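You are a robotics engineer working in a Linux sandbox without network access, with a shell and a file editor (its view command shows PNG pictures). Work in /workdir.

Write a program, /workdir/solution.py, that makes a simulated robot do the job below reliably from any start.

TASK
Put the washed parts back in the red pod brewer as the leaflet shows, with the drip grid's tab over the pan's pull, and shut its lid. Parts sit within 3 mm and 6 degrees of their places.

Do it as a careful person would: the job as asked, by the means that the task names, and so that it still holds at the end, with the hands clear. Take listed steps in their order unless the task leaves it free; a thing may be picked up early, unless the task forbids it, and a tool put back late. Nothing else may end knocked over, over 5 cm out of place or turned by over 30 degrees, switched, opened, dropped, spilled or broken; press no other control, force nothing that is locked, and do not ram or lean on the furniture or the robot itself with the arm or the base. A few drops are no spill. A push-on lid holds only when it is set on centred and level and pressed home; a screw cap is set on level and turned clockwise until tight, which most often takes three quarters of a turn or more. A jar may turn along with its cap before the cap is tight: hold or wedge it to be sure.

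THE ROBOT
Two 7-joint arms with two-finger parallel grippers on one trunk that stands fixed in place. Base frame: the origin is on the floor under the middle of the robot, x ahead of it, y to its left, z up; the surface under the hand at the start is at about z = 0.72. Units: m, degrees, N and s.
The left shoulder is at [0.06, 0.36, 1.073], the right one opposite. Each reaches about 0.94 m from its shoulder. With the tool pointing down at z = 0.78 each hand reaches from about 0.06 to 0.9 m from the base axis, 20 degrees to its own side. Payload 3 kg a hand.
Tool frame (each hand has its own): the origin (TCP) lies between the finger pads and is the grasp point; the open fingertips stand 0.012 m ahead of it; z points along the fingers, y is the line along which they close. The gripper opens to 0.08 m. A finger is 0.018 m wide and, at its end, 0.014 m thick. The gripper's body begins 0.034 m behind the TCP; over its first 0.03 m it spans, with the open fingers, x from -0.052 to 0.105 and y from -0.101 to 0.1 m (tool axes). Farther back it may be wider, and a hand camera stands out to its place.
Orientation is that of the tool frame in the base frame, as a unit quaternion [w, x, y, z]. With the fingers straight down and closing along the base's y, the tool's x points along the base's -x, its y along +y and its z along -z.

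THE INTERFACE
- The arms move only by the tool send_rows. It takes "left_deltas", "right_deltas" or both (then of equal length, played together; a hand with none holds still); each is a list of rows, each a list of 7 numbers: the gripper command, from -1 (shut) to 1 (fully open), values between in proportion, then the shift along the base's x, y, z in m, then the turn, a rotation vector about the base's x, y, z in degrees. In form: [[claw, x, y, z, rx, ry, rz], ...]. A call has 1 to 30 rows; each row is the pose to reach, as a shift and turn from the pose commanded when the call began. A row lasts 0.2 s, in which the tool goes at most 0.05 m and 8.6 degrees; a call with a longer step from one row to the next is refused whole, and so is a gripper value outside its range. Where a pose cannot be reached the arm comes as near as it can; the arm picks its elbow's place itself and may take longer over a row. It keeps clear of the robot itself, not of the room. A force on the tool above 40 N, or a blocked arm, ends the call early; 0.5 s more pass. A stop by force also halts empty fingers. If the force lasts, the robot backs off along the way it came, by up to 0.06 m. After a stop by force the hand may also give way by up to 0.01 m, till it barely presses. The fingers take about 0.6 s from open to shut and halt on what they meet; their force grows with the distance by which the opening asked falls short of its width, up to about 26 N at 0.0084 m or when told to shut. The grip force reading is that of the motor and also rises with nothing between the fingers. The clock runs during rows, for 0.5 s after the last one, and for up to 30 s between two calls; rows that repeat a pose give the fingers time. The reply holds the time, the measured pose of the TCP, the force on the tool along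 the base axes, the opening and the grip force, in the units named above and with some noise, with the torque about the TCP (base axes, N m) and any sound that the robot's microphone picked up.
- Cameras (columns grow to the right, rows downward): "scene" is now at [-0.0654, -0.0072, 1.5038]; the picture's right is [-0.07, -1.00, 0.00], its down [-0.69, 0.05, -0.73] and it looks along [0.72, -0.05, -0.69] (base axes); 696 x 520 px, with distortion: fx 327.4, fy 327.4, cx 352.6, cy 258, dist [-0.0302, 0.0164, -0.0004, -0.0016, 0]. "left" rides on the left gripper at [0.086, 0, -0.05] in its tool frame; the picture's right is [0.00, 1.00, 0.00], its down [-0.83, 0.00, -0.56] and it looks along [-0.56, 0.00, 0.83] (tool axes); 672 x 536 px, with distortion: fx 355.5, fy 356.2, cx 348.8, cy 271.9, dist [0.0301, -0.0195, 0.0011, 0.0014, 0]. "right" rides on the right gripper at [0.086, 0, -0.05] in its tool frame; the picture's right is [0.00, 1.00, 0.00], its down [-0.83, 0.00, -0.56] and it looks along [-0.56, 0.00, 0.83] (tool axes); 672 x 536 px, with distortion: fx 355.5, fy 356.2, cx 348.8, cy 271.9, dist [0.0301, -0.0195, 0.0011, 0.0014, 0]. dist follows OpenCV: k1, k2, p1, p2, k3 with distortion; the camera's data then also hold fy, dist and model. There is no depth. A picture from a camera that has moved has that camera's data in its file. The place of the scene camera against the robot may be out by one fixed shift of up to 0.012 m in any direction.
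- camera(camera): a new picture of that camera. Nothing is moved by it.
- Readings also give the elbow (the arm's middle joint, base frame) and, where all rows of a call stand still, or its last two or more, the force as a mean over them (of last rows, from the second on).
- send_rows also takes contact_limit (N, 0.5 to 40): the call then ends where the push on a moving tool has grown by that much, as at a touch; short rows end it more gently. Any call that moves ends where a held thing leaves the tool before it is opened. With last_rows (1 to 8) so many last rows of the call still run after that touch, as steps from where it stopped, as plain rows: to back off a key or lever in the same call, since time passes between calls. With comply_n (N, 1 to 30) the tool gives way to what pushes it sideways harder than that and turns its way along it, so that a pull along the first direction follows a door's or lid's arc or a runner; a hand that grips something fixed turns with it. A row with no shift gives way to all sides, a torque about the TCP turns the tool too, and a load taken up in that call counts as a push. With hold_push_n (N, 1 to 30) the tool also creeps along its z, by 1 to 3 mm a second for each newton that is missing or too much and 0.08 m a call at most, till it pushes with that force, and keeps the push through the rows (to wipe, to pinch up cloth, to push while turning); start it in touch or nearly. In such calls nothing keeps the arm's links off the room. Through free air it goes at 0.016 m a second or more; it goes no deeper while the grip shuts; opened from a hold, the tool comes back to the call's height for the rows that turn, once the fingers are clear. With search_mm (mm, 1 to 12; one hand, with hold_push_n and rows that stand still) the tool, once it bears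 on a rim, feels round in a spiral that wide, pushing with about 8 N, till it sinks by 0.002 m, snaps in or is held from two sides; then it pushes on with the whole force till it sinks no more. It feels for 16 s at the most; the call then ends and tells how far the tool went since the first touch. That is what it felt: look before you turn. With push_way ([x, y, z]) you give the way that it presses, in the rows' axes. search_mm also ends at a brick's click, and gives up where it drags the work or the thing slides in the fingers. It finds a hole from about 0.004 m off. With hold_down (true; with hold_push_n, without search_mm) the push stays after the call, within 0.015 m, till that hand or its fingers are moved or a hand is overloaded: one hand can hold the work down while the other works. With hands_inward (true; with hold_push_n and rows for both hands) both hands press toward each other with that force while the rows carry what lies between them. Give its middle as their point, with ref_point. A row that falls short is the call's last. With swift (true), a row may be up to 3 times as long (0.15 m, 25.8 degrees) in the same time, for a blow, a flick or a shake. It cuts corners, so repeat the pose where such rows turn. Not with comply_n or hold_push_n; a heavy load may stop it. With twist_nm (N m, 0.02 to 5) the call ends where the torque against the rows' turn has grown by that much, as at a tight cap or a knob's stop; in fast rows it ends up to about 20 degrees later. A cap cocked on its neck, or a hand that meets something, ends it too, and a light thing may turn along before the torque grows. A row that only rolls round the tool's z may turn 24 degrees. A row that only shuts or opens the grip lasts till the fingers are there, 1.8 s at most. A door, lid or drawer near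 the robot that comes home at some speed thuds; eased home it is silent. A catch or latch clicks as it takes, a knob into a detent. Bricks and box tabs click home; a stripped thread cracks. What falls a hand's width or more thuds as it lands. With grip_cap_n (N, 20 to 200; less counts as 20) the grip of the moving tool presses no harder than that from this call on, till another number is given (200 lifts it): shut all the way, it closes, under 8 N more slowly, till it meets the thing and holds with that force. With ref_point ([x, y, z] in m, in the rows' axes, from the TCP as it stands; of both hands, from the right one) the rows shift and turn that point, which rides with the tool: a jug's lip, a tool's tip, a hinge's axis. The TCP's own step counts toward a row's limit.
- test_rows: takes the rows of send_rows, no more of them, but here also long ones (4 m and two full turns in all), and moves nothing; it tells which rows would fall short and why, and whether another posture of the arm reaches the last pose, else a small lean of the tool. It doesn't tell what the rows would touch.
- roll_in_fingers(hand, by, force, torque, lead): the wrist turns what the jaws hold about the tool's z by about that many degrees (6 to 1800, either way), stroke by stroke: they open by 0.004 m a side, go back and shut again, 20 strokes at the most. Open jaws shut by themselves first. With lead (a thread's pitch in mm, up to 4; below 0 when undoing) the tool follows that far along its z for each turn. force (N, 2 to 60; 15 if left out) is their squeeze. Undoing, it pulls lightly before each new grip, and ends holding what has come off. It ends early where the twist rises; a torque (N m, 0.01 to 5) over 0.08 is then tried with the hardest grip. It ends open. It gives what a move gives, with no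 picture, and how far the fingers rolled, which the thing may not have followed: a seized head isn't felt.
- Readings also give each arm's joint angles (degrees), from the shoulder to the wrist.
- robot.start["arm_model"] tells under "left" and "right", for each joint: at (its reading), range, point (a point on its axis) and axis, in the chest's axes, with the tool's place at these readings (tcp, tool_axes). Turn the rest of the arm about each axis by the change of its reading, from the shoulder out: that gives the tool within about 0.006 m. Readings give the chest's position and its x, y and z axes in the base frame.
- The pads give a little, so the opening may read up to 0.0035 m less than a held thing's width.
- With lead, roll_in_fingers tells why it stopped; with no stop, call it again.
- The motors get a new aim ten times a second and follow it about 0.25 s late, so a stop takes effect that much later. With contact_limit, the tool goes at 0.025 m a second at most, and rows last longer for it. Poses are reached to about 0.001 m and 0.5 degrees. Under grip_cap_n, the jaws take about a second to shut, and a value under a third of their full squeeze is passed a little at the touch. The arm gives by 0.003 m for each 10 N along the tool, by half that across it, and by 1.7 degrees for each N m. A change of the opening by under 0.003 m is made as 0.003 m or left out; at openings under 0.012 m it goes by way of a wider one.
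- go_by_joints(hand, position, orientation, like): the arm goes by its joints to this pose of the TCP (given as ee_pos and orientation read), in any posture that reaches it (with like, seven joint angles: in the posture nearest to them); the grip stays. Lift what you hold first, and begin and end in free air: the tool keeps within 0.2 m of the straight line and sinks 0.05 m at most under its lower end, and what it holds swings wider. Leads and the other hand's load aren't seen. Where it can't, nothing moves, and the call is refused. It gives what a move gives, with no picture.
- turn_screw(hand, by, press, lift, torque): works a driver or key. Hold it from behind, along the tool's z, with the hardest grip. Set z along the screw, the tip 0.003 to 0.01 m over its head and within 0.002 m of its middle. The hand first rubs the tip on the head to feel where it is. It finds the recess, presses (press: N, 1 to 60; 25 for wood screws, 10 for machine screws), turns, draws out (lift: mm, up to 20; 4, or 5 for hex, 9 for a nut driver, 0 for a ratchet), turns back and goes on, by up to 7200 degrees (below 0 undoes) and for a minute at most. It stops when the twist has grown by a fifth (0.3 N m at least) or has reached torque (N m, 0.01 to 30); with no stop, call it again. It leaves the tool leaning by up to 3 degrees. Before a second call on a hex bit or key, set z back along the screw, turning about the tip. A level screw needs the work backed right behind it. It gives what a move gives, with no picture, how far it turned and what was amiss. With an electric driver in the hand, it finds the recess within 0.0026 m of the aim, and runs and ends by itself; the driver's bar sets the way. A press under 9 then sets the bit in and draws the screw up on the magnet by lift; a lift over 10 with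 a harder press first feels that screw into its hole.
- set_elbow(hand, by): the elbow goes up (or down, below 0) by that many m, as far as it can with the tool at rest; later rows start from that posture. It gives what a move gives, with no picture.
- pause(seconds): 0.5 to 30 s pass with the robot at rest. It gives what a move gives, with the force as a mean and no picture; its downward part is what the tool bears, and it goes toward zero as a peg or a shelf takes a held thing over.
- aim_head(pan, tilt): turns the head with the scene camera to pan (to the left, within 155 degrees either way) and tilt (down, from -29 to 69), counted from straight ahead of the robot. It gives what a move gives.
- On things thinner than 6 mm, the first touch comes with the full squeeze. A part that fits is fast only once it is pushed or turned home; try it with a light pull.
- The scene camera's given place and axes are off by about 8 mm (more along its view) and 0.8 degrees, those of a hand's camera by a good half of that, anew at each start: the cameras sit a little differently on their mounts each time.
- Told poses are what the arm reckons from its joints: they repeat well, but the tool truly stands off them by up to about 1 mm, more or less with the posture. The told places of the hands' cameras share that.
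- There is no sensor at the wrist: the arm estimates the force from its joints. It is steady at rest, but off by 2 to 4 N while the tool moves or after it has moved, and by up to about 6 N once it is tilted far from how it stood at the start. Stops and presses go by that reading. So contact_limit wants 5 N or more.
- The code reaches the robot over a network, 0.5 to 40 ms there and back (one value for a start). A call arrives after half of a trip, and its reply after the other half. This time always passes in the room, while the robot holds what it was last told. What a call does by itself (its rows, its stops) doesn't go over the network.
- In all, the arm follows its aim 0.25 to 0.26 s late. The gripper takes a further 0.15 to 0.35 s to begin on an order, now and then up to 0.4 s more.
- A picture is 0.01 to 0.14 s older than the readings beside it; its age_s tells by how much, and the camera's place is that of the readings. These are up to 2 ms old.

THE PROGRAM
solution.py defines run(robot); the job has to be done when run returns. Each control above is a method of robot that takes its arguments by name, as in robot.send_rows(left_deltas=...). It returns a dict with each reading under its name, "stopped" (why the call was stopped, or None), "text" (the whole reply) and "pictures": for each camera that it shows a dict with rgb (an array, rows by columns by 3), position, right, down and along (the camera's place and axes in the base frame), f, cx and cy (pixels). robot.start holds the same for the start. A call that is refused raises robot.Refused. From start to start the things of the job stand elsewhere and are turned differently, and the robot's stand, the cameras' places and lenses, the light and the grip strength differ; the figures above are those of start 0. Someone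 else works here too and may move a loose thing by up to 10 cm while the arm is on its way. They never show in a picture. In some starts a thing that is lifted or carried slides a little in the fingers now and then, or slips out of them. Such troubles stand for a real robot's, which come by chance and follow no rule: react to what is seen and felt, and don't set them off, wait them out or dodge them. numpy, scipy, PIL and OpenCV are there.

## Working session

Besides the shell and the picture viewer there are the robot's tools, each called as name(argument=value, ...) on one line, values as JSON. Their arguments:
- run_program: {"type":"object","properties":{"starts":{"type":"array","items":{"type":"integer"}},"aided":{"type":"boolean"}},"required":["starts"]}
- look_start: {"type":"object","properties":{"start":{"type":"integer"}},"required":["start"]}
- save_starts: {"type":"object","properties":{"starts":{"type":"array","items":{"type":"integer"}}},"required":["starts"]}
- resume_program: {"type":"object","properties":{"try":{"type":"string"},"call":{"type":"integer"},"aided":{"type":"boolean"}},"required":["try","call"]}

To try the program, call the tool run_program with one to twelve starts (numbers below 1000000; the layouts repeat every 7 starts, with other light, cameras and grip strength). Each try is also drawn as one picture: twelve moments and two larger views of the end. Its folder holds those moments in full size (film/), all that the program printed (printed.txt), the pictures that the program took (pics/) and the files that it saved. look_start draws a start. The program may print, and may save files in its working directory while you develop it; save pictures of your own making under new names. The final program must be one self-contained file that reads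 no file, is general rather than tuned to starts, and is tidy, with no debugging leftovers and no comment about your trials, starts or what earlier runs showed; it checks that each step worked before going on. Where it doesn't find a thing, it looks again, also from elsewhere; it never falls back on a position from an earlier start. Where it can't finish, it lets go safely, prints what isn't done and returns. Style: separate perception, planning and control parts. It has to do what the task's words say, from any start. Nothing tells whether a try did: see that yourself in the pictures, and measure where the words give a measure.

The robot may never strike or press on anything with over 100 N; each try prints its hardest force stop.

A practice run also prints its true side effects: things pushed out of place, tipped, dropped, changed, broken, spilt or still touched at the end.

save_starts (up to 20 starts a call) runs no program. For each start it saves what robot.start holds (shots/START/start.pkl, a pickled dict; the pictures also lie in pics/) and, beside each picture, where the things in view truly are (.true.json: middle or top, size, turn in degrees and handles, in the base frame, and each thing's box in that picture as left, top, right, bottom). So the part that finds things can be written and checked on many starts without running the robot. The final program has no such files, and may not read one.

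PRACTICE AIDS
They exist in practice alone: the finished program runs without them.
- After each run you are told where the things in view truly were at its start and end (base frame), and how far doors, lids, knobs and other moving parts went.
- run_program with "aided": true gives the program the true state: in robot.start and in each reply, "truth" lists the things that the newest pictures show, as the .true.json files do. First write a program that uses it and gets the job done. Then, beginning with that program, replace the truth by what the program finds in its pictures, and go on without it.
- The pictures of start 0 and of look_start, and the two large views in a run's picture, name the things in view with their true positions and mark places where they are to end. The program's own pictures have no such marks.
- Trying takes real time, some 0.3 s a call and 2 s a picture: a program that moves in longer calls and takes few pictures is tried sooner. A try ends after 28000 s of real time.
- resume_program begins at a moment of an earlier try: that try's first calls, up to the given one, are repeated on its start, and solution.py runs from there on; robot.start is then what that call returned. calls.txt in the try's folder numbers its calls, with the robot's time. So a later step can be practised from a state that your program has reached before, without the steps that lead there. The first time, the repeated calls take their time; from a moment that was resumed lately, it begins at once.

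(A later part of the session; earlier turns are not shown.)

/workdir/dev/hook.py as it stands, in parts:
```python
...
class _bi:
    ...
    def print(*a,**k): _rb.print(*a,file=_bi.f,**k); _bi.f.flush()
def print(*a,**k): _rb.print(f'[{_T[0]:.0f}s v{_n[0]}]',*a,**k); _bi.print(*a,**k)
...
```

View /workdir/runs/044_start3012/film.png

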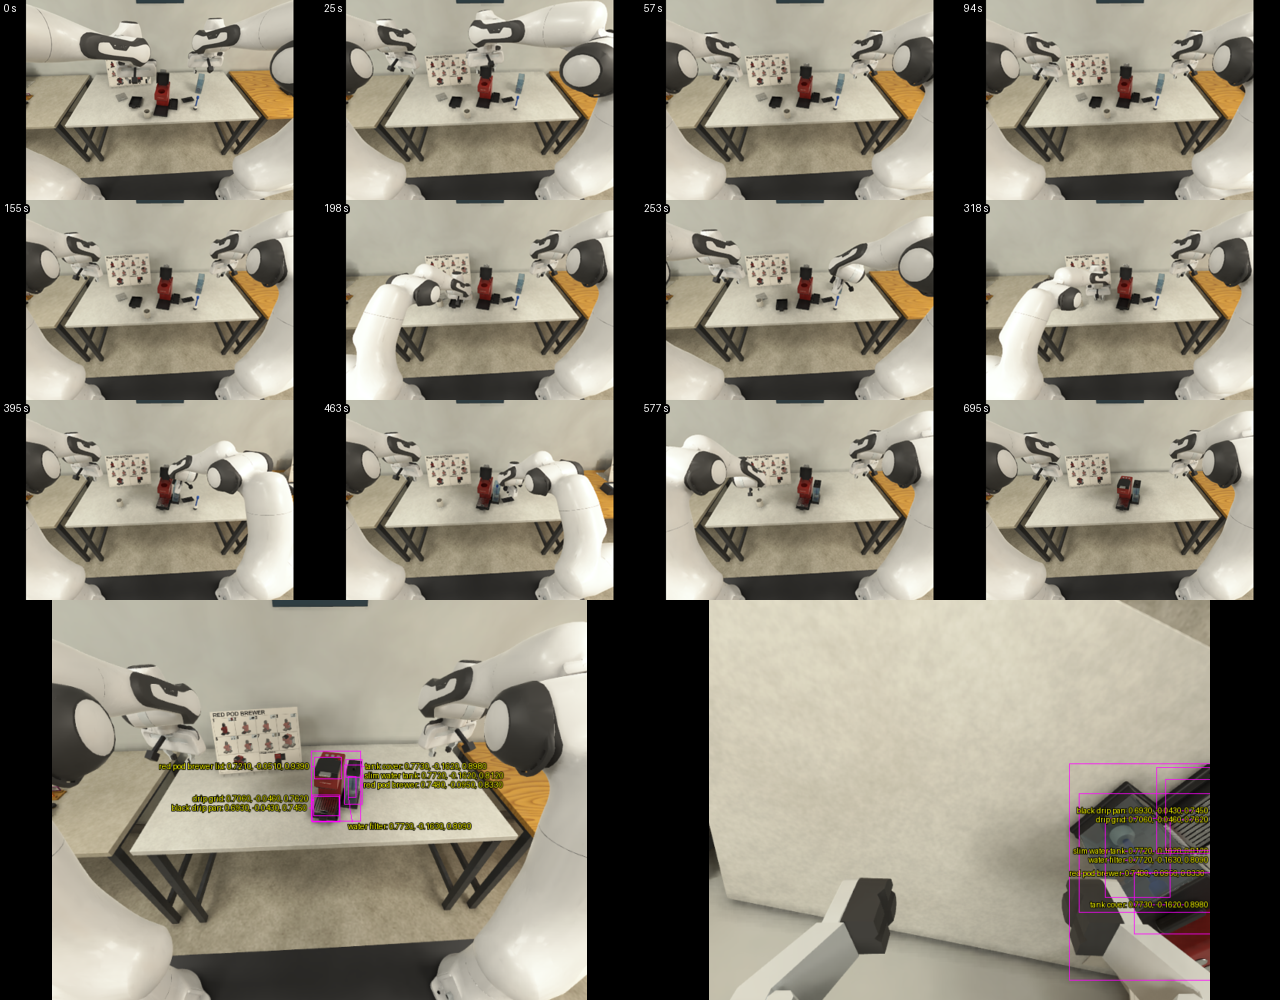

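```bash
cd /workdir && cat runs/044_start3007/printed.txt; grep -n "^STEPS" -A32 src/f_plan.py; cat > dev/meas.py <<'E'
import numpy as np,sys
rows=[l.split() for l in sys.stdin if l.strip()]
for r in rows:
    v=np.array(r[1:],float); b=v[:3]; a=np.radians(b[2]+90); R=np.array([[np.cos(a),np.sin(a)],[-np.sin(a),np.cos(a)]])
    print(r[0],' | '.join('%s %6.1f %6.1f'%(n,*(1000*R@(v[3+2*i:5+2*i]-b[:2]))) for i,n in enumerate(('tank','filt','cover','pan','grid'))))
E
python3 dev/meas.py <<'E'
3001 .701 -.041 -74 .755 -.086 .755 -.085 .756 -.086 .627 -.026 .640 -.023
3002 .682 -.066 -70 .739 -.106 .739 -.106 .740 -.106 .607 -.054 .619 -.049
3003 .710 -.041 -75 .764 -.087 .765 -.087 .764 -.087 .636 -.024 .649 -.020
3004 .726 -.024 -96 .761 -.086 .761 -.086 .760 -.085 .664 .019 .677 .018
3005 .676 -.071 -102 .704 -.135 .705 -.135 .705 -.135 .617 -.023 .631 -.026
3006 .692 -.084 -98 .724 -.147 .724 -.147 .725 -.147 .631 -.040 .644 -.042
3007 .713 -.038 -78 .764 -.086 .764 -.086 .764 -.086 .640 -.017 .653 -.015
3008 .702 -.041 -74 .756 -.085 .757 -.085 .756 -.085 .628 -.024 .641 -.021
3009 .681 -.066 -70 .739 -.107 .739 -.106 .740 -.106 .606 -.056 .619 -.050
3010 .711 -.042 -75 .765 -.088 .766 -.088 .764 -.087 .638 -.024 .651 -.020
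3011 .725 -.025 -96 .760 -.086 .760 -.087 .760 -.086 .663 .019 .676 .017
3012 .748 -.095 -105 .772 -.162 .772 -.163 .773 -.162 .693 -.043 .706 -.046
E
```

```text
Setback: the right arm has no free way.
Setback: the right arm has no free way.
Setback: the right arm has no free way.
Setback: the right arm has no free way.
All parts are in place and the lid is shut.
239:STEPS = [
240-    Step(PAN, "left", BREWER, (-0.0538, 0, 0.012),
241-         [(-0.04, 0, 0.027), (-0.04, 0, 0.015), (-0.04, 0, 0.0005), (0.001, 0, 0.0003)],
242-         fan((-0.069, 0, 0.0175), [0], (18, 12, 24), 0.031),
243-         fan((-0.072, 0, 0.0175), (0, 180), ANY_LEAN, 0.031)
244-         + fan((0, 0.046, 0.022), (0, 180), ANY_LEAN, 0.003, 0.02, ANY_SKEW[:3])
245-         + fan((0, -0.046, 0.022), (0, 180), ANY_LEAN, 0.003, 0.02, ANY_SKEW[:3]), thin=True),
246-    Step(GRID, "left", PAN, (0, 0, 0.0198),
247-         [(-0.018, 0, 0.022, 3.5), (-0.004, 0, 0.014, 3.5), (-0.004, 0, 0.0048, 3.5), (0.0013, 0, 0.0048, 3.5),
248-          (0.0007, 0, -0.0005)],
249-         fan((-0.048, 0, 0.021), [0], (28, 25), 0.032),
250-         fan((-0.048, 0, 0.0185), (90, -90), ANY_LEAN, 0.005, skews=ANY_SKEW)
251-         + fan((-0.048, 0, 0.0205), (0, 180), ANY_LEAN, 0.032), thin=True),
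252-    Step(TANK, "right", BREWER, (0.040, -0.0936, 0.012), [(0, 0, 0.03), (0, 0, 0.018), (0, 0, -0.001)],
253-         fan((-0.0504, 0, 0.146), [90], (15, 20, 12), 0.003, 0.024),
254-         fan((0, 0, 0.146), [0], ANY_LEAN[:5], 0.054)
255-         + fan((-0.0504, 0, 0.146), (90, -90), ANY_LEAN[:5], 0.003, 0.024)),
256-    Step(FILTER, "right", TANK, (0, 0, 0.004), [(0, 0, 0.178), (0, 0, 0.166), (0, 0, 0.06), (0, 0, 0.003)],
257-         fan((0, 0, 0.139), [90], (15, 12, 18), 0.020),
258-         fan((0, 0, 0.139), [90], ANY_LEAN, 0.020), 0.007, (0, 0, 0.1461)),
259-    Step(COVER, "right", TANK, (0, 0, 0.1522), [(0, 0, 0.024), (0, 0, 0.012), (0, 0, -0.001)],
260-         fan((0, 0, 0.0285), [90], (18, 24, 30), 0.047),
261-         fan((0, 0, 0.0285), [90], ANY_LEAN, 0.047) + fan((0, 0, 0.0285), [0], ANY_LEAN, 0.011, skews=ANY_SKEW),
262-         0.004, (0, 0, 0.027)),
263-    Step(HOLDER, "left", BREWER, (-0.0351, 0, 0.1482), [(0, 0, 0.069), (0, 0, 0.057), (0, 0, 0.008)],
264-         fan((0, 0, 0.060), [0], (15, 20), 0.051),
265-         fan((0, 0, 0.055), [0], ANY_LEAN, 0.051), 0.012, (0, 0, 0.0641), 0.036),
266-]
267-STEP_OF = {step.kind: step for step in STEPS}
268-STAND_OFF = 0.055
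269-HOVER = 0.03
270-CROSSING = 0.19
271-RAIL = Grip(tool_pose((-0.083, -0.0512, 0.028), 0, 27), 0.0044, 0.018)
3001 tank   39.5  -58.1 | filt   39.8  -57.2 | cover   40.5  -58.4 | pan  -67.0   34.8 | grid  -53.7   34.1
3002 tank   39.9  -57.1 | filt   39.9  -57.1 | cover   40.8  -57.4 | pan  -66.4   36.9 | grid  -53.4   37.5
3003 tank   40.3  -58.4 | filt   41.2  -58.7 | cover   40.3  -58.4 | pan  -67.1   35.6 | grid  -53.5   36.1
3004 tank   41.3  -58.0 | filt   41.3  -58.0 | cover   40.2  -57.1 | pan  -66.2   36.3 | grid  -53.1   36.6
3005 tank   40.7  -56.8 | filt   41.7  -56.6 | cover   41.7  -56.6 | pan  -67.7   34.7 | grid  -53.4   34.7
3006 tank   40.5  -57.9 | filt   40.5  -57.9 | cover   41.4  -57.8 | pan  -66.5   35.1 | grid  -53.4   34.9
3007 tank   39.9  -57.6 | filt   39.9  -57.6 | cover   39.9  -57.6 | pan  -67.0   35.7 | grid  -53.9   35.0
3008 tank   39.8  -57.2 | filt   40.7  -57.5 | cover   39.8  -57.2 | pan  -66.4   36.7 | grid  -53.1   36.0
3009 tank   40.5  -58.4 | filt   40.8  -57.4 | cover   41.8  -57.8 | pan  -67.1   35.0 | grid  -52.8   36.2
3010 tank   40.3  -58.4 | filt   41.2  -58.7 | cover   39.5  -57.2 | pan  -65.9   36.3 | grid  -52.3   36.8
3011 tank   41.2  -57.0 | filt   41.3  -58.0 | cover   41.2  -57.0 | pan  -66.3   37.3 | grid  -53.1   36.6
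3012 tank   40.5  -58.5 | filt   40.8  -59.5 | cover   41.5  -58.2 | pan  -66.6   36.0 | grid  -53.3   36.5
```

View /workdir/runs/044_start3007/film.png

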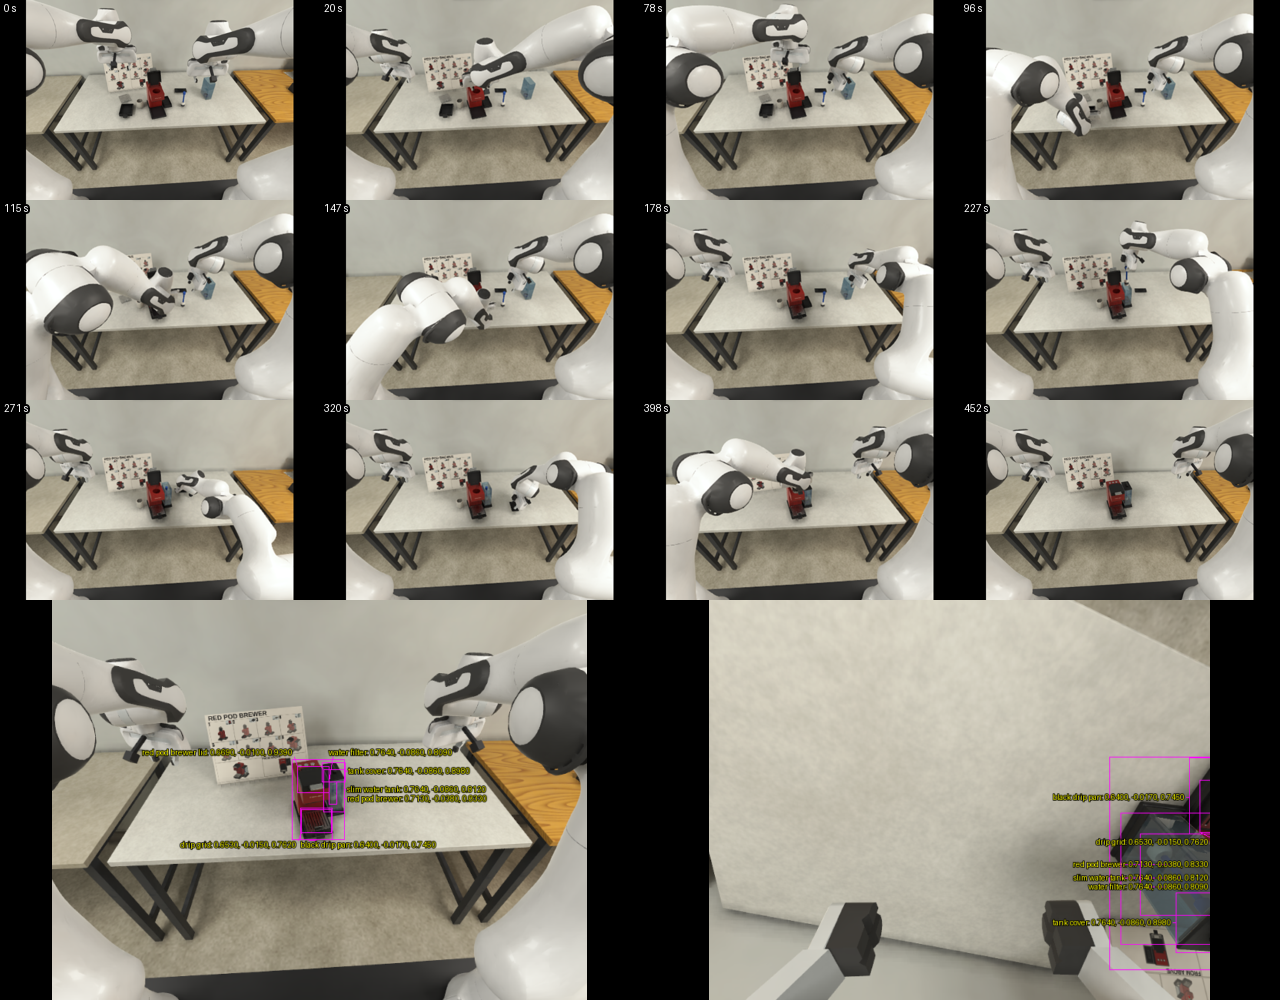

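```bash
cd /workdir && awk '{print substr($0,1,150)}' runs/044_start3007/calls.txt | sed -n 125,185p; sed -n 1,236p src/f_plan.py
```

```text
125 248.3 s send_rows
126 249.9 s send_rows
127 252.4 s send_rows
128 253.7 s send_rows
129 254.8 s send_rows
130 256.1 s send_rows
131 258.0 s send_rows
132 258.0 s camera
133 263.7 s send_rows
134 265.0 s send_rows
135 265.0 s camera
136 267.2 s send_rows
137 267.2 s camera
138 268.6 s send_rows
139 271.3 s send_rows
140 273.4 s send_rows
141 274.7 s send_rows
142 278.1 s send_rows
143 278.2 s camera
144 280.3 s send_rows
145 282.4 s send_rows
146 283.9 s send_rows
147 285.6 s send_rows
148 287.3 s send_rows
149 289.1 s send_rows
150 290.7 s send_rows
151 292.3 s send_rows
152 294.0 s send_rows
153 295.6 s send_rows
154 296.8 s send_rows
155 300.2 s send_rows
156 300.3 s camera
157 303.3 s send_rows
158 305.4 s go_by_joints
159 310.2 s send_rows
160 311.9 s send_rows
161 311.9 s camera
162 314.1 s send_rows
163 314.1 s camera
164 315.5 s send_rows
165 318.0 s send_rows
166 319.7 s send_rows
167 321.0 s send_rows
168 323.8 s send_rows
169 326.5 s send_rows
170 328.6 s send_rows
171 328.6 s camera
172 331.2 s send_rows
173 331.2 s camera
174 334.0 s send_rows
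175 334.0 s camera
176 336.1 s send_rows
177 337.8 s send_rows
178 339.7 s send_rows
179 341.0 s send_rows
180 342.8 s send_rows
181 345.3 s send_rows
182 346.6 s send_rows
183 347.7 s send_rows
184 349.0 s send_rows
185 350.7 s send_rows
# ======================================================================================
# Planning
# ======================================================================================

FINGERS_DOWN = turn("y", 180)
OUTWARD = {"left": 1, "right": -1}
YAWS = (0, -20, 20, -45, 45, -70, 70, -90, 90, -115, 115, -135, 135, -160, 160, 180)
SHOULDERS = {"left": np.array([0.06, 0.36, 1.073]), "right": np.array([0.06, -0.36, 1.073])}
WRIST_TURNS = {"left": (-150, 95), "right": (-95, 150)}     # headings, from the arm's own direction
WRIST_REACH = (0.25, 0.713)
UPPER_ARM, FOREARM = 0.327, 0.393


def tool_pose(position, heading, lean):
    """Fingers down and leaning forward by `lean`, with the camera trailing behind `heading`."""
    return flat(*position, heading) @ turn("y", -lean) @ FINGERS_DOWN


def points_down(tool):
    return tilt_of(tool) > 118


def looking_at(target, distance, heading, lean):
    """The tool pose from which its camera has `target` in the middle of the picture."""
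    camera = tool_pose((0, 0, 0), heading, lean) @ MOUNT
    return pose(target - distance * camera[:3, 2], camera[:3, :3]) @ inverse(MOUNT)


def bearing(side, tool):
    offset = tool[:3, 3] - SHOULDERS[side]
    return np.degrees(np.arctan2(offset[1], offset[0]))


def heading_of(side, tool):
    """The tool's heading, counted so that the wrist never has to pass its stop."""
    middle = bearing(side, tool) + np.mean(WRIST_TURNS[side])
    return middle + wrap(np.degrees(np.arctan2(-tool[0, 1], tool[1, 1])) - middle)


def wrist_of(side, tool):
    axis, flange = tool[:3, 2], apply(tool, (0, 0, -0.207))
    toward = SHOULDERS[side] - flange
    return flange + 0.088 * unit(toward - dot(toward, axis) * axis)


def toward_elbow(side, wrist, offset=0.0):
    """The direction from the wrist to the raised elbow, or `offset` degrees above that."""
    back = SHOULDERS[side] - wrist
    stretch, level = np.linalg.norm(back), unit(np.cross(UP, back))
    cosine = np.clip((FOREARM ** 2 + stretch ** 2 - UPPER_ARM ** 2) / (2 * FOREARM * stretch), -1, 1)
    angle = np.arccos(cosine) + np.radians(offset)
    return np.cos(angle) * unit(back) + np.sin(angle) * unit(np.cross(back, level))


def wrist_angles(side, tool):
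    """The roll of the forearm, the bend of the wrist and the turn of the hand, with the elbow up."""
    forearm, axis = -toward_elbow(side, wrist_of(side, tool), 12), tool[:3, 2]
    level, hinge = unit(np.cross(UP, forearm)), unit(np.cross(forearm, axis))
    return np.degrees([np.arccos(np.clip(level @ hinge, -1, 1)), np.arccos(np.clip(forearm @ axis, -1, 1)),
                       np.arctan2(np.cross(tool[:3, 1], hinge) @ axis, tool[:3, 1] @ hinge) * OUTWARD[side]])


def forearm_of(side, tool):
    """Centres and radii of balls that fill the wrist and the forearm; a straight wrist may roll aside."""
    wrist = wrist_of(side, tool)
    along = toward_elbow(side, wrist)
    inward = np.cross(tool[:3, 2], along) * -OUTWARD[side]
    slack = 0.004 / max(np.linalg.norm(inward), 0.13)
    layout = np.array([(0, 0, 0.07), (0, 0.08, 0.065), (0.09, 0.07, 0.06), (0.18, 0.03, 0.07), (0.28, 0, 0.08)])
    return wrist + layout[:, :2] @ np.array([along, unit(inward)]), layout[:, 2] + slack


def reachable(side, tool):
    stretch = np.linalg.norm(wrist_of(side, tool) - SHOULDERS[side])
    low, high = WRIST_TURNS[side]
    roll, bend, twist = wrist_angles(side, tool)
    return (WRIST_REACH[0] < stretch < WRIST_REACH[1] and low < heading_of(side, tool) - bearing(side, tool) < high
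            and (bend < 27 or roll < 100) and (bend < 40 or not 110 < twist < 160))


def between(side, start, end, shares):
    """Tool poses on the straight way, with the wrist turning the way round that it can."""
    first, last = heading_of(side, start), heading_of(side, end)
    leaning = (turn("z", -first) @ start)[:3, :3]
    change = Rotation.from_matrix((turn("z", -last) @ end)[:3, :3] @ leaning.T).as_rotvec()
    return [flat(*(start[:3, 3] + s * (end[:3, 3] - start[:3, 3])), first + s * (last - first))
            @ from_twist(np.r_[0, 0, 0, s * change]) @ pose(rotation=leaning) for s in shares]


def span(side, start, end):
    """The distance and the angle that the tool covers on the straight way."""
    turned = heading_of(side, end) - heading_of(side, start)
    return gap_between(start, end)[0], abs(turned) + gap_between(turn("z", turned) @ start, end)[1]


def hand_shape(gap):
    shape = Shape(0.007)
    for sign in (1, -1):
        for width, inner, outer, z in ((0.009, 0, 0.014, (-0.008, 0.012)), (0.010, 0.004, 0.021, (-0.020, -0.008)),
                                       (0.011, 0.010, 0.027, (-0.034, -0.020))):
            shape.box(both(width), (sign * (gap / 2 + inner), sign * (gap / 2 + outer)), z, "robot")
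    shape.box(both(0.021), both(0.102), (-0.125, -0.034), "robot")
    shape.box((-0.052, -0.02), both(0.018), (-0.085, -0.045), "robot")
    shape.box((0.02, 0.08), both(0.007), (-0.10, -0.065), "robot")          # camera bracket
    shape.box((0.072, 0.106), both(0.016), (-0.085, -0.050), "robot")       # camera
    shape.box(both(0.035), (0, 0.097), (-0.16, -0.112), "robot")
    return shape.cylinder(0.047, (-0.31, -0.105), "robot").done()


def nearest(body, other, horizon):
    """How near one body's edges come to another's solids, up to `horizon`."""
    points, radius = apply(inverse(other.frame) @ body.frame, body.shape.balls[0]), body.shape.balls[1]
    reach = (horizon + radius)[:, None]
    close = ((points > other.shape.bounds[0] - reach) & (points < other.shape.bounds[1] + reach)).all(axis=1)
    return np.min(other.shape.distance(points[close]) - radius[close], initial=horizon)


def distance_between(a, b, horizon=0.03):
    return min(nearest(a, b, horizon), nearest(b, a, horizon))


class Space:
    """The room that one hand has, with what it carries (a body in the tool frame), among obstacles."""

    def __init__(self, side, gap, obstacles, table, load=None):
        self.side, self.obstacles, self.table, self.load = side, obstacles, table, load
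        self.moving = [Body(hand_shape(gap), np.eye(4))] + ([load] if load else [])

    def room(self, tool):
        """The distance from the obstacles."""
        bodies = [Body(b.shape, tool @ b.frame) for b in self.moving]
        centres, radii = forearm_of(self.side, tool)
        return min([distance_between(b, obstacle) for b in bodies for obstacle in self.obstacles]
                   + [np.min(obstacle.distance(centres) - radii) for obstacle in self.obstacles], default=0.03)

    def clearance(self, tool):
        """The distance from the obstacles and the table; below zero out of reach."""
        if not reachable(self.side, tool):
            return -1.0
        height = min(Body(b.shape, tool @ b.frame).lowest() + 0.003 for b in self.moving)
        centres, radii = forearm_of(self.side, tool)
        height = min(height, np.min(centres[:, 2] - radii)) - self.table
        return min(height, self.room(tool)) if height > 0 else height

    def way_is_clear(self, start, end, margin):
        distance, angle = span(self.side, start, end)
        shares = np.linspace(0, 1, int(distance / 0.015 + angle / 6) + 2)
        coarse_first = np.concatenate([shares[4::8], shares[::8], shares[2::4], shares[1::2]])
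        return all(self.clearance(between(self.side, start, end, [s])[0]) >= margin for s in coarse_first)

    def cost(self, way):
        """The length of a way, with what is carried high counting for more."""
        points = np.array([tool[:3, 3] for tool in way])
        heights = (points[1:, 2] + points[:-1, 2]) / 2 - points[:, 2].min()
        return np.linalg.norm(np.diff(points, axis=0), axis=1) @ (1 + 5 * heights * bool(self.load)) + 0.03 * len(way)

    def route(self, start, goal, floor=0.0):
        """Waypoints of a short way to `goal` that crosses the table no lower than `floor`, or None."""
        wanted = min(0.018, 0.8 * self.clearance(start), 0.8 * self.clearance(goal))
        heights = np.maximum(np.sort([start[2, 3], goal[2, 3]]), floor)
        options = []
        for height in (heights[0], *(heights[1] + np.array([0, 0.03, 0.06, 0.1, 0.15, 0.21, 0.28, 0.36]))):
            a, b = (shift(z=max(height - end[2, 3], 0)) @ end for end in (start, goal))
            ways = [[a, b]]
            for x, y, share in itertools.product((0, -0.06, -0.12, -0.2), (0, -0.08, 0.08), (0.1, 0.5, 0.9)):
                ways.append([a, shift(x, y) @ between(self.side, a, b, [share])[0], b])
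            for top in between(self.side, a, b, (0.25, 0.5, 0.65, 0.8) if self.load else ()):
                ways.append([pose((*top[:2, 3], start[2, 3]), start[:3, :3]), top, b])
            options += [[start, *way, goal] for way in ways]
        known = {}

        def leg_is_clear(a, b, margin):
            key = a.tobytes(), b.tobytes(), margin
            if key not in known:
                known[key] = np.allclose(a, b) or self.way_is_clear(a, b, margin)
            return known[key]

        options.sort(key=self.cost)
        for margin, way in itertools.product(np.maximum(wanted * np.array([1, 0.6, 0.25]), 0.001), options):
            if all(leg_is_clear(a, b, margin) for a, b in zip(way, way[1:])):
                return [b for a, b in zip(way, way[1:]) if not np.allclose(a, b)]
        return None


class Grip:
    """A way to hold a part: the tool's pose in the part's frame, and the width between the pads.

    A thin wall may be approached askew; it then swings into line as the pads close.
    """

    def __init__(self, tool, width, spare, skew=0):
        self.tool, self.width, self.skew = tool, width, skew
        swung = turn("z", skew) @ tool if points_down(tool) else tool @ turn("z", skew)
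        self.approach = pose(tool[:3, 3], swung[:3, :3])
        self.opening = min(width + spare + 0.028 * np.tan(np.radians(abs(skew))), 0.08)


def backed(tool, distance):
    return tool @ shift(z=-distance)


def lengthwise(point, length):
    """Grips from the side on the two ends of a round part."""
    return [Grip(tool_pose(point, 0, 90) @ turn("z", spin), length, 0.016) for spin in (90, -90)]


def fan(point, headings, leans, width, spare=0.016, skews=(0,), short=0.0):
    """Grips that aim at one point of a part and stop `short` of it, the preferred ones first."""
    return [Grip(backed(tool_pose(point, heading, lean), short), width, spare, skew)
            for skew in skews for lean in leans for heading in headings]


class Step:
    """One step of the leaflet.

    The part belongs at `place` in the frame of `parent`. It goes there along `way`, offsets from
    its place, some with a pitch: it is carried to the first and lined up at the second. From
    `snug` above its place it may need a push, on the point `top` with the fingers `apart`. It is
    put in with one of `grips`; `other_grips` only serve to move it to where one of those can be
    had. The hand's own camera sees a held part that is `thin` edge-on, so the other hand's
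    camera measures it.
    """

    def __init__(self, kind, side, parent, place, way, grips, other_grips, snug=0.0, top=None, apart=0.0, thin=False):
        self.kind, self.side, self.parent, self.place = kind, side, parent, shift(*place)
        self.way = [shift(*offset[:3]) @ turn("y", sum(offset[3:])) for offset in way]
        self.grips, self.other_grips = grips, other_grips
        self.snug, self.top, self.apart, self.thin = snug, top, apart, thin

    def is_home(self, scene, frame, height):
        """Whether a part at `frame` is in its place, or no more than `height` above it."""
        error = to_twist(inverse(scene.place(self)) @ frame)
        turned = np.degrees(np.linalg.norm(error[3:] if self.kind.period else error[3:5]))
        return np.linalg.norm(error[:2]) < 0.003 and error[2] < height and turned < 3
```

```bash
cd /workdir && sed -n 271,420p src/f_plan.py; cat dev/rp.py dev/mkres2.py
```

```text
RAIL = Grip(tool_pose((-0.083, -0.0512, 0.028), 0, 27), 0.0044, 0.018)

# Grips on a fallen part: slanting ones to stand it up, squarer ones to lay it elsewhere first.
SQUARE = (90, -90, 68, -68, 112, -112)
FALLEN_GRIPS = {
    TANK: fan((-0.0504, 0, 0.1537), (90, -90), [35], 0.003, 0.024, short=-0.007)
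    + fan((-0.035, 0, 0.146), [0], (45, 35), 0.054)
    + fan((-0.04, 0, 0.08), [0], SQUARE[::2], 0.054) + fan((-0.04, 0, 0.08), [180], SQUARE[1::2], 0.054),
    FILTER: fan((0, 0, 0.133), [0], (50, 42, 60), 0.020, short=0.009)
    + fan((0, 0, 0.075), [0], SQUARE, 0.010, short=0.004)
    + fan((0, 0, 0.022), [0], SQUARE, 0.032) + fan((0, 0, 0.135), [0], SQUARE, 0.020, short=0.004)
    + fan((0, 0, 0.085), [0], SQUARE[:2], 0.010, skews=ANY_SKEW[3:], short=0.003)
    + lengthwise((-0.018, 0, 0.023), 0.044),
    HOLDER: fan((0, 0, 0.053), [0], (40, 45, 35), 0.051, 0.024)
    + fan((0, 0, 0.036), [0], SQUARE, 0.051, 0.024) + fan((0, 0, 0.019), [0], (-145, -138), 0.051, 0.024)
    + lengthwise((-0.024, 0, 0.032), 0.064),
}


def moving_grips(step, frame):
    return FALLEN_GRIPS[step.kind] if is_fallen(frame) else step.other_grips


def equivalents(kind, frame):
    """The frames that describe the same part in the same place."""
    return [frame @ turn("z", a) for a in np.arange(0, 360, kind.period or 15)]


def room_for(side, grip, tool, obstacles, table):
    """The clearance of the open hand on its way to a grip at `tool`."""
    space = Space(side, grip.opening, obstacles, table)
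    room = np.inf
    for distance in (0, STAND_OFF, STAND_OFF / 2):
        room = min(room, space.clearance(backed(tool, distance)) if room > 0 else room)
    return room


def feasible_grips(side, kind, frame, grips, obstacles, table):
    """The grips that the hand has room for, as (grip, part frame), the best ones first."""
    options = []
    for (rank, grip), same in itertools.product(enumerate(grips), equivalents(kind, frame)):
        tool = same @ grip.approach
        room = room_for(side, grip, tool, obstacles, table) if points_down(tool) else 0
        if grip.skew and room > 0:
            room = min(room, *(distance_between(Body(kind.shape, tool @ inverse(grip.tool)), b) for b in obstacles))
        if room > 0.004:
            awkward = abs(heading_of(side, tool) - yaw_of(grips[0].tool @ FINGERS_DOWN) / 2) + 5 * abs(grip.skew)
            options.append((min(room, 0.012) - 0.002 * rank / len(grips) - 2e-5 * awkward, grip, same))
    return [option[1:] for option in sorted(options, key=lambda option: -option[0])]


def free_spots(step, scene, depths):
    """Places beside the brewer, at these x, to set a part down; the roomiest first."""
    spots = np.array([(x, scene.brewer[1, 3] + OUTWARD[step.side] * y, scene.table + 0.01)
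                      for x in depths for y in (0.26, 0.22, 0.30, 0.34, 0.38, 0.18)])
    room = np.min([b.distance(spots) for b in scene.bodies(step.kind)], axis=0)
    return [spots[i] - 0.01 * UP for i in np.argsort(-np.minimum(room, 0.14), kind="stable")]


def can_leave(side, grip, kind, frame, obstacles, table):
    return (points_down(frame @ grip.tool) and room_for(side, grip, frame @ grip.tool, obstacles, table) > 0.004
            and min(distance_between(Body(kind.shape, frame), b) for b in obstacles) > 0.02)


def setting_down(step, side, grip, scene):
    """An upright pose at which `grip` can leave the part for a grip that puts it in, or None."""
    obstacles, depths = scene.bodies(step.kind), max(scene.brewer[0, 3], 0.68) + np.array([0, -0.04, 0.04, 0.08])
    for spot, yaw in itertools.product(free_spots(step, scene, depths)[:6], YAWS):
        frame = flat(*spot, yaw)
        if (can_leave(side, grip, step.kind, frame, obstacles, scene.table)
                and feasible_grips(step.side, step.kind, frame, step.grips[:1], obstacles, scene.table)):
            return frame
    return None


class Transfer:
    """A hand's grip on a part at `frame`, and where it sets the part down (None: in its place)."""

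    def __init__(self, kind, side, grip, frame, stop=None):
        self.kind, self.side, self.grip, self.frame, self.stop = kind, side, grip, frame, stop
        self.tool = frame @ grip.approach


def ways_to_take(step, scene, grips):
    """The hands and grips, as (side, grip, part frame), with which a loose part can be taken."""
    frame, obstacles = scene.loose[step.kind], scene.bodies(step.kind)
    for side in sorted(OUTWARD, key=lambda name: name != step.side):
        for grip, same in feasible_grips(side, step.kind, frame, grips, obstacles, scene.table)[:12]:
            yield side, grip, same


def plan_standing(step, scene):
    """Stands a part where the grip that puts it in can be had."""
    grips = [grip for grip in moving_grips(step, scene.loose[step.kind]) if points_down(grip.tool)]
    for side, grip, same in ways_to_take(step, scene, grips):
        stop = setting_down(step, side, grip, scene)
        space = Space(side, grip.width, scene.bodies(step.kind), scene.table, Body(step.kind.shape, inverse(grip.tool)))
        if stop is not None and space.route(shift(z=0.02) @ same @ grip.approach, shift(z=HOVER) @ stop @ grip.tool):
            return Transfer(step.kind, side, grip, same, stop)
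    return None


def plan_laying(step, scene):
    """Lays a fallen part down in such a way that it can be stood up."""
    kind, obstacles = step.kind, scene.bodies(step.kind)
    ways = list(ways_to_take(step, scene, FALLEN_GRIPS[kind]))
    spots = free_spots(step, scene, (0.63, 0.66))[:3]
    for spot, rest, yaw in itertools.product(spots, filter(is_fallen, kind.rests), YAWS):
        lying = flat(*spot, yaw) @ rest
        stops = (Transfer(kind, side, grip, same, stop) for side, grip, same in ways
                 for stop in (lying, lying @ turn("z", 180))
                 if can_leave(side, grip, kind, stop, obstacles, scene.table))
        transfer = next(stops, None)
        if transfer and plan_standing(step, scene.moving(kind, lying)):
            return transfer
    return None


def plan_setting_aside(step, scene):
    return plan_standing(step, scene) or (plan_laying(step, scene) if is_fallen(scene.loose[step.kind]) else None)


def plan_clearing(scene, step, grip, frames):
    """Sets aside a loose part that the hand would meet with the step's part at any of `frames`."""
    tools = [backed(frame @ grip.approach, distance) for frame in frames for distance in (0, STAND_OFF / 2, STAND_OFF)]
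    for other in STEPS:
        if other is not step and other.kind in scene.loose:
            obstacle = Body(other.kind.shape, scene.loose[other.kind])
            space = Space(step.side, grip.opening, [obstacle], scene.table, Body(step.kind.shape, inverse(grip.tool)))
            if min(space.room(tool) for tool in tools) < 0.004:
                return plan_setting_aside(other, scene)
    return None


def plan_access(step, scene):
    """Sets a part aside for a better grip, or else whatever keeps the hand from it."""
    aside = plan_setting_aside(step, scene)
    if aside:
        return aside
    frame = scene.loose[step.kind]
    options = feasible_grips(step.side, step.kind, frame, step.grips + moving_grips(step, frame),
                             scene.bodies(*scene.loose), scene.table)
    return next(filter(None, (plan_clearing(scene, step, grip, [same]) for grip, same in options)), None)


def plan_ahead(step, scene):
    """Fetches a later part that the hand could not get at once the step's part is in."""
    later = scene.after(step)
    obstacles = later.bodies(*later.loose)
    for other in [other for other in STEPS if other.kind in later.loose]:
"""replay of an unhooked run's pictures"""
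import sys; sys.path.insert(0,'/workdir/dev')
from ov import *
def pics(run,side): return [f[:-5] for f in sorted(glob.glob(f'/workdir/runs/{run}/pics/*_{side}.json')) if not f.endswith(f'000_{side}.json')]
def pic(p):
    d=json.load(open(p+'.json')); d['rgb']=cv2.imread(p+'.png')[:,:,::-1].copy(); return d
def replay(run,side,S=None,k=0):
    P=[pic(p) for p in pics(run,side)]
    tool=tool_pose((LOOKOUTS[0][0],LOOKOUTS[0][1]*OUTWARD[side],LOOKOUTS[0][2]),0,LOOKOUTS[0][4])
    cam=pose(P[0]['position'],np.column_stack([P[0]['right'],P[0]['down'],P[0]['along']]))
    ahead=(apply(inverse(tool),P[0]['position'])-MOUNT[:3,3])[2]/MOUNT[2,2]
    c=Calibration(MOUNT@shift(z=ahead if abs(ahead)>.003 else 0)); V=[View(p,.08,c) for p in P]
    if S is None: S=Scene(); S.guess_brewer(V[0])
    print('calib',S.calibrate(V[k:k+5],c),to_twist(c.error)*F,c.bleed,'ahead',ahead)
    return S,V
"""python3 mkres2.py RUN nseated 'code' : dev/x.py from an unhooked run"""
from rp import *
run,n,code=sys.argv[1],int(sys.argv[2]),sys.argv[3]
S,VR=replay(run,'right'); S,VL=replay(run,'left',S)
cal={s:(V[0].calibration.error.tolist(),float(V[0].calibration.bleed),V[0].calibration.mount.tolist()) for s,V in (('right',VR),('left',VL))}
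open('/workdir/dev/x.py','w').write(f'''
def run(robot):
    J=Job(robot); S=J.scene; J.surveyed={{'left','right'}}
    for s,(e,b,m) in {cal!r}.items(): c=J.arms[s].calibration; c.error,c.bleed,c.mount=np.array(e),b,np.array(m)
    S.table={float(S.table)}; S.brewer=np.array({S.brewer.tolist()})
    for st in STEPS[:{n}]: S=S.after(st)
    J.scene=S
'''+''.join('    '+l+'\n' for l in code.split('\n')))
```

```bash
cd /workdir && cp solution.py dev/final_v6.py && bash dev/build.sh && cat dev/hook.py | head -120; cat src/g_control.py
```

```text
# ---- development only ----
import pickle as _pk, builtins as _rb, time as _tm
class _bi:
    f=open('log.txt','a',buffering=1)
    def print(*a,**k): _rb.print(*a,file=_bi.f,**k); _bi.f.flush()
def print(*a,**k): _rb.print(f'[{_T[0]:.0f}s v{_n[0]}]',*a,**k); _bi.print(*a,**k)
np.set_printoptions(suppress=True, linewidth=200, precision=2)
F=np.array([1e3]*3+[57.296]*3)
_n=[0]; _look=Arm.look; _JOB=[None]; _init=Job.__init__; _T=[0]
_TR={}; _LAST=[None]
def _newinit(self,robot):
    cam=robot.camera
    def camera(**k):
        r=cam(**k); _TR.clear(); _TR.update({t['name']:t for t in r.get('truth',[])}); return r
    robot.camera=camera
    for sd in ('left','right'):
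        if sd not in robot.start.get('pictures',{}): robot.start.setdefault('pictures',{})[sd]=cam(camera=sd)['pictures'][sd]
    _init(self,robot); _JOB[0]=self; _bi.print('mounts',[round(gap_between(a.calibration.mount,MOUNT)[0]*1e3,1) for a in self.arms.values()])
def TRUTH(kind,frame):
    t=[t for n,t in _TR.items() if n.endswith(kind.name)]
    if not t: return ''
    c=apply(frame,kind.middle)
    return f"ERR {np.round((c-t[0]['centre'])*1e3,1)} tilt {tilt_of(frame):.1f}/{t[0].get('tilt')}"

Job.__init__=_newinit
def _newlook(self):
    v=_look(self); _n[0]+=1; J=_JOB[0]; S=J.scene
    B={k.name:S.frame(k) for k in ([BREWER,LID,*S.seated,*S.loose] if S.brewer is not None else [])}
    for a in J.arms.values():
        if a.load: B[a.load.kind.name]=a.tool@a.load.hold
    _pk.dump(dict(rgb=np.round(v.rgb*255).astype(np.uint8),position=v.told[:3,3],right=v.told[:3,0],down=v.told[:3,1],along=v.told[:3,2],f=v.focal[0],fy=v.focal[1],cx=v.centre[0],cy=v.centre[1],dist=v.lens,gap=self.gap,side=self.side,error=self.calibration.error,mount=self.calibration.mount,bleed=self.calibration.bleed,table=S.table,bodies=B,seated=[k.name for k in S.seated],load=self.load and self.load.kind.name,truth=dict(_TR),hand=(J.other(self).gap,J.other(self).tool)),open(f'v{_n[0]:03d}.pkl','wb'))
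    _bi.print(f'[v{_n[0]} t={_T[0]:.0f}]',end=' '); return v
Arm.look=_newlook
_rd=Arm._read
def _newread(self,reply):
    _T[0]=reply["time_s"]; _LAST[0]=reply
    if reply.get('stopped') and 'as much as was asked' not in str(reply['stopped']) : _bi.print('<<stop',_T[0],reply['stopped'][:110],'at',np.round(reply[self.side+'_ee_pos'],3).tolist(),'>>')
    snd=[l for l in reply.get('text','').split('\n') if 'sound' in l or 'heard' in l]
    if snd: _bi.print('<<',_T[0],snd,'>>')
    return _rd(self,reply)
Arm._read=_newread
def _wrap(name,show):
    f=globals()[name]
    def g(*a,**k):
        t=_tm.process_time(); r=f(*a,**k); show(r,_tm.process_time()-t,*a,**k); return r
    globals()[name]=g
def _fr(f): return None if f is None else f'({f[0,3]:.4f},{f[1,3]:.4f},{f[2,3]:.4f}) yaw {yaw_of(f):.1f} tilt {tilt_of(f):.0f}'
_wrap('find_on_table',lambda r,t,v,k,*a,**kw:_bi.print(f'find {k.name} {r[0]:.2f} {_fr(r[1])} {t:.1f}s'))
_wrap('plan_transfer',lambda r,t,step,scene,*a:_bi.print(f'\nPLAN {step.kind.name} at {_fr(scene.loose[step.kind])}:',r and (r.kind.name,r.side,f'w {r.grip.width} heading {heading_of(r.side,r.tool):.0f} lean {180-tilt_of(r.tool):.0f} stop',_fr(r.stop)),f'{t:.1f}s'))
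_follow=Scene.follow
def _newfollow(self,view,kind):
    b=self.loose[kind]; r=_follow(self,view,kind)
    _bi.print('follow',kind.name,r,f'{support([view],Body(kind.shape,self.loose[kind]),self.bodies(kind)):.2f}',np.round(to_twist(inverse(b)@self.loose[kind])*F,1)[[0,1,2,5]]); return r
Scene.follow=_newfollow
_snd=Arm._send
def _newsend(self,poses,**k):
    r=_snd(self,poses,**k); d,a=gap_between(self.tool,poses[-1])
    open('joints.txt','a').write(f"{_T[0]:.0f} v{_n[0]} {self.side} {np.round(self.tool[:3,3],3)} h {heading_of(self.side,self.tool):.0f} lean {180-tilt_of(self.tool):.0f} {_LAST[0][self.side+'_joint angles']} {_LAST[0][self.side+'_elbow']} {self.force}\n")
    if not r and not k and (d>.003 or a>1.5): _bi.print(f'<<short {self.side} {d*1e3:.0f} mm {a:.1f} deg goal',_fr(poses[-1]),f'heading {heading_of(self.side,poses[-1]):.0f} stretch {np.linalg.norm(wrist_of(self.side,poses[-1])-SHOULDERS[self.side]):.3f}',_LAST[0].get(self.side+'_joint angles'),'>>')
    return r
Arm._send=_newsend

def _method(cls,name,show):
    f=getattr(cls,name)
    def g(self,*a,**k):
        r=f(self,*a,**k); show(r,self,*a,**k); return r
    setattr(cls,name,g)
def _tw(a,b): return np.round(to_twist(inverse(a)@b)*F,1)
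_fitted=fitted; _Q=[]
def fitted(*a,**k):
    r=_fitted(*a,**k); _Q.append((a[1],r)); del _Q[:-60]; return r
_method(Scene,'calibrate',lambda r,S,views,c:_bi.print('calib',r,[round(support([v],Body(BREWER.shape,S.brewer),S.bodies(BREWER)),2) for v in views],np.round(to_twist(c.error)*F,2),round(c.bleed,2)))
_method(Scene,'brewer_in',lambda r,S,*a:_bi.print(f'(brewer {_Q[-1][1][0]:.2f} {_tw(S.brewer,r)[:3]})',end=' '))
_method(Scene,'track_brewer',lambda r,S,*a:_bi.print(f'track {r} {_Q[-1][1][0]:.2f}',_fr(S.brewer)))
_method(Scene,'read_lid',lambda r,S,*a:_bi.print(f'lid read {r} {S.lid:.1f}'))
_method(Load,'measure',lambda r,L,v,tool,sc:_bi.print(f'held {support([v],Body(L.kind.shape,tool@L.hold),sc):.2f} hold',np.round(to_twist(L.hold@L.grip.tool)*F,1),'at',_tw(_JOB[0].scene.place(STEP_OF[L.kind]),tool@L.hold) if STEP_OF[L.kind].parent in (BREWER,*_JOB[0].scene.seated) else '',TRUTH(L.kind,tool@L.hold)))
_method(Arm,'follow',lambda r,A,poses,limit:_bi.print('  feel',r,A.force,'short',np.round((A.tool-poses[-1])[:3,3]*1e3,1)))
_method(Arm,'press',lambda r,A,d,f:_bi.print('  press',f,A.force,'z %.4f'%A.tool[2,3]))
_method(Arm,'grasp',lambda r,A,w:_bi.print('  gap',A.gap,_LAST[0][A.side+'_gripper_force']))
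_method(Arm,'unwind',lambda r,A,t:_bi.print('UNWIND',A.side))
def _placed(r,J,arm,step):
    for k,(q,f) in _Q[-2:]: _bi.print('placed',k.name,round(q,2),_tw(J.scene.place(step),f),TRUTH(k,f))
_method(Job,'confirm',_placed)
_lu=Job.line_up
def _newlu(self,arm,step,off): _bi.print('TRY',step.kind.name); return _lu(self,arm,step,off)
Job.line_up=_newlu
_method(Scene,'support_in_place',lambda r,S,v,st:_bi.print('inplace',st.kind.name,round(r,2)))
_wrap('plan_drawing',lambda r,t,scene: r is not None and _bi.print('DRAW',_fr(scene.brewer),'->',_fr(r)))
# ======================================================================================
# Control
# ======================================================================================

ELBOW_UP = [0, 10, 0, 110, 0, 80, -20]


class Arm:
    """One arm with its gripper and camera."""

    def __init__(self, robot, side):
        self.robot, self.side = robot, side
        self.load = None
        self._read(robot.start)
        self.calibration = Calibration(mount_of(robot.start["pictures"][side], self.tool))
        self.claw = float(np.clip(self.gap / 0.04 - 1, -1, 1))

    def _read(self, reply):
        w, x, y, z = reply[f"{self.side}_orientation"]
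        self.tool = pose(reply[f"{self.side}_ee_pos"], Rotation.from_quat([x, y, z, w]).as_matrix())
        self.gap = reply[f"{self.side}_finger_gap"]
        self.joints = reply[f"{self.side}_joint angles"]
        self.force = np.array(reply[f"{self.side}_contact_force"])
        return reply

    def _send(self, poses, **limits):
        """Plays tool poses as rows; returns why the call stopped, if it did."""
        rows = []
        for target in poses:
            turned = Rotation.from_matrix(target[:3, :3] @ self.tool[:3, :3].T).as_rotvec(degrees=True)
            rows.append([float(v) for v in (self.claw, *(target[:3, 3] - self.tool[:3, 3]), *turned)])
        try:
            stopped = self._read(self.robot.send_rows(**{f"{self.side}_deltas": rows}, **limits))["stopped"]
        except self.robot.Refused as refusal:
            raise Trouble(f"a move was refused: {refusal}") from None
        if self.load and not self.holds(self.load.grip.width):
            name, self.load = self.load.kind.name, None
            raise Trouble(f"the {name} slipped out of the fingers")
        return stopped

    def is_wound_up(self):
        return max(abs(self.joints[0]), abs(self.joints[2])) > 70 or abs(self.joints[4]) > 100

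    def unwind(self, target):
        """Goes by the joints to `target`, in the posture with the elbow up."""
        x, y, z, w = Rotation.from_matrix(target[:3, :3]).as_quat().tolist()
        try:
            self._read(self.robot.go_by_joints(hand=self.side, position=target[:3, 3].tolist(),
                                               orientation=[w, x, y, z], like=ELBOW_UP))
        except self.robot.Refused as refusal:
            raise Trouble(f"the {self.side} arm cannot unwind: {refusal}") from None

    def hand(self):
        return Body(hand_shape(self.gap), self.tool)

    def holds(self, width):
        return max(width - 0.004, 0.001) < self.gap < width + 0.006

    def look(self):
        picture = self.robot.camera(camera=self.side)["pictures"][self.side]
        view = View(picture, self.gap, self.calibration)
        self.tool = view.tool
        return view

    def set_opening(self, width):
        self.claw = float(np.clip(width / 0.04 - 1, -1, 1))
        self._send([self.tool] * 4)

    def grasp(self, width):
        """Closes with the full force on something of this width; returns whether it is held."""
        self.set_opening(max(width - 0.015, 0))
        return self.holds(width)

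    def move(self, target, pace=1.0):
        """Goes straight through free air, easing in and out; backs off from anything that it runs into."""
        start = self.tool
        for _ in range(3):
            distance, angle = span(self.side, self.tool, target)
            count = int(max(distance / 0.028, angle / 5) / pace) + 2
            if count > 28:
                self.move(between(self.side, self.tool, target, [0.5])[0], pace)
                return self.move(target, pace)
            shares = (1 - np.cos(np.linspace(0, np.pi, count + 1)[1:])) / 2
            stopped = self._send(between(self.side, self.tool, target, [*shares, 1]))
            if stopped and "left the tool" not in stopped:      # a slip is told by the opening
                raise Trouble(f"the {self.side} arm stopped: {stopped}")
            distance, angle = gap_between(self.tool, target)
            if distance < 0.003 and angle < 1.5:
                return None
            if np.linalg.norm(self.force) > 12:
                share = 0.015 / max(span(self.side, self.tool, start)[0], 0.015)
                self._send(between(self.side, self.tool, start, [share, share]))
                raise Trouble(f"the {self.side} arm ran into something")
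        raise Trouble(f"the {self.side} arm fell short")

    def follow(self, poses, limit):
        """Goes slowly through poses that lie close together; returns whether it met something."""
        return bool(self._send(list(poses) + [poses[-1]], contact_limit=limit))

    def feel(self, target, limit=6.0):
        """Goes slowly to `target`, slowest at the end; returns whether it met something."""
        distance, angle = gap_between(self.tool, target)
        count = int(np.clip(max(distance / 0.0028, angle / 0.8), 2, 28))
        return self.follow(between(self.side, self.tool, target, 1 - np.linspace(1, 0, count + 1)[1:] ** 1.4), limit)

    def press(self, direction, force):
        """From a touch, pushes with `force` for two seconds."""
        self._send([self.tool] * 10, hold_push_n=force, push_way=[float(v) for v in direction])
```

run_program(starts=[3007], aided=true)

```text
start 3007: the program ran to its end; ended at 445 s after 233 calls; force stops 0; side effects: none; picture: runs/045_start3007/film.png
truly, at the start (base frame, m): red pod brewer middle [0.714, -0.038, 0.833], turned -78.0 degrees; pod holder middle [0.733, 0.121, 0.752], turned -91.0 degrees; slim water tank middle [0.835, -0.437, 0.8], turned -80.0 degrees; water filter middle [0.717, -0.214, 0.793], turned -69.0 degrees; tank cover middle [0.915, -0.229, 0.733], turned -3.0 degrees; black drip pan middle [0.679, 0.223, 0.733], turned -91.0 degrees; drip grid middle [0.84, 0.257, 0.73], turned -65.0 degrees; red pod brewer lid middle [0.736, 0.004, 0.992], turned to 105.0 degrees (shut 0.0, open 105.0)
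truly, at the end (base frame, m): red pod brewer middle [0.712, -0.038, 0.833], turned -78.0 degrees; slim water tank middle [0.764, -0.086, 0.812], turned -78.0 degrees; water filter middle [0.764, -0.086, 0.809], turned -12.0 degrees; tank cover middle [0.764, -0.087, 0.898], turned -78.0 degrees; black drip pan middle [0.64, -0.017, 0.745], turned -78.0 degrees; drip grid middle [0.653, -0.015, 0.762], turned -78.0 degrees; red pod brewer lid middle [0.669, -0.01, 0.939], turned to -0.0 degrees (shut 0.0, open 105.0)
truly, parts that move: red pod brewer lid turns from 0 (shut) to 105 (open) degrees: 105 at the start, -0 to 105 on the way, -0 at the end
[272s v43] Setback: the right arm fell short.
[273s v43] Setback: the right arm has no free way.
[276s v43] Setback: the right arm has no free way.
[277s v43] Setback: the right arm has no free way.
[279s v43] Setback: the right arm has no free way.
[281s v43] Setback: the right arm has no free way.
[282s v43] Setback: the right arm has no free way.
[440s v59] All parts are in place and the lid is shut.
```

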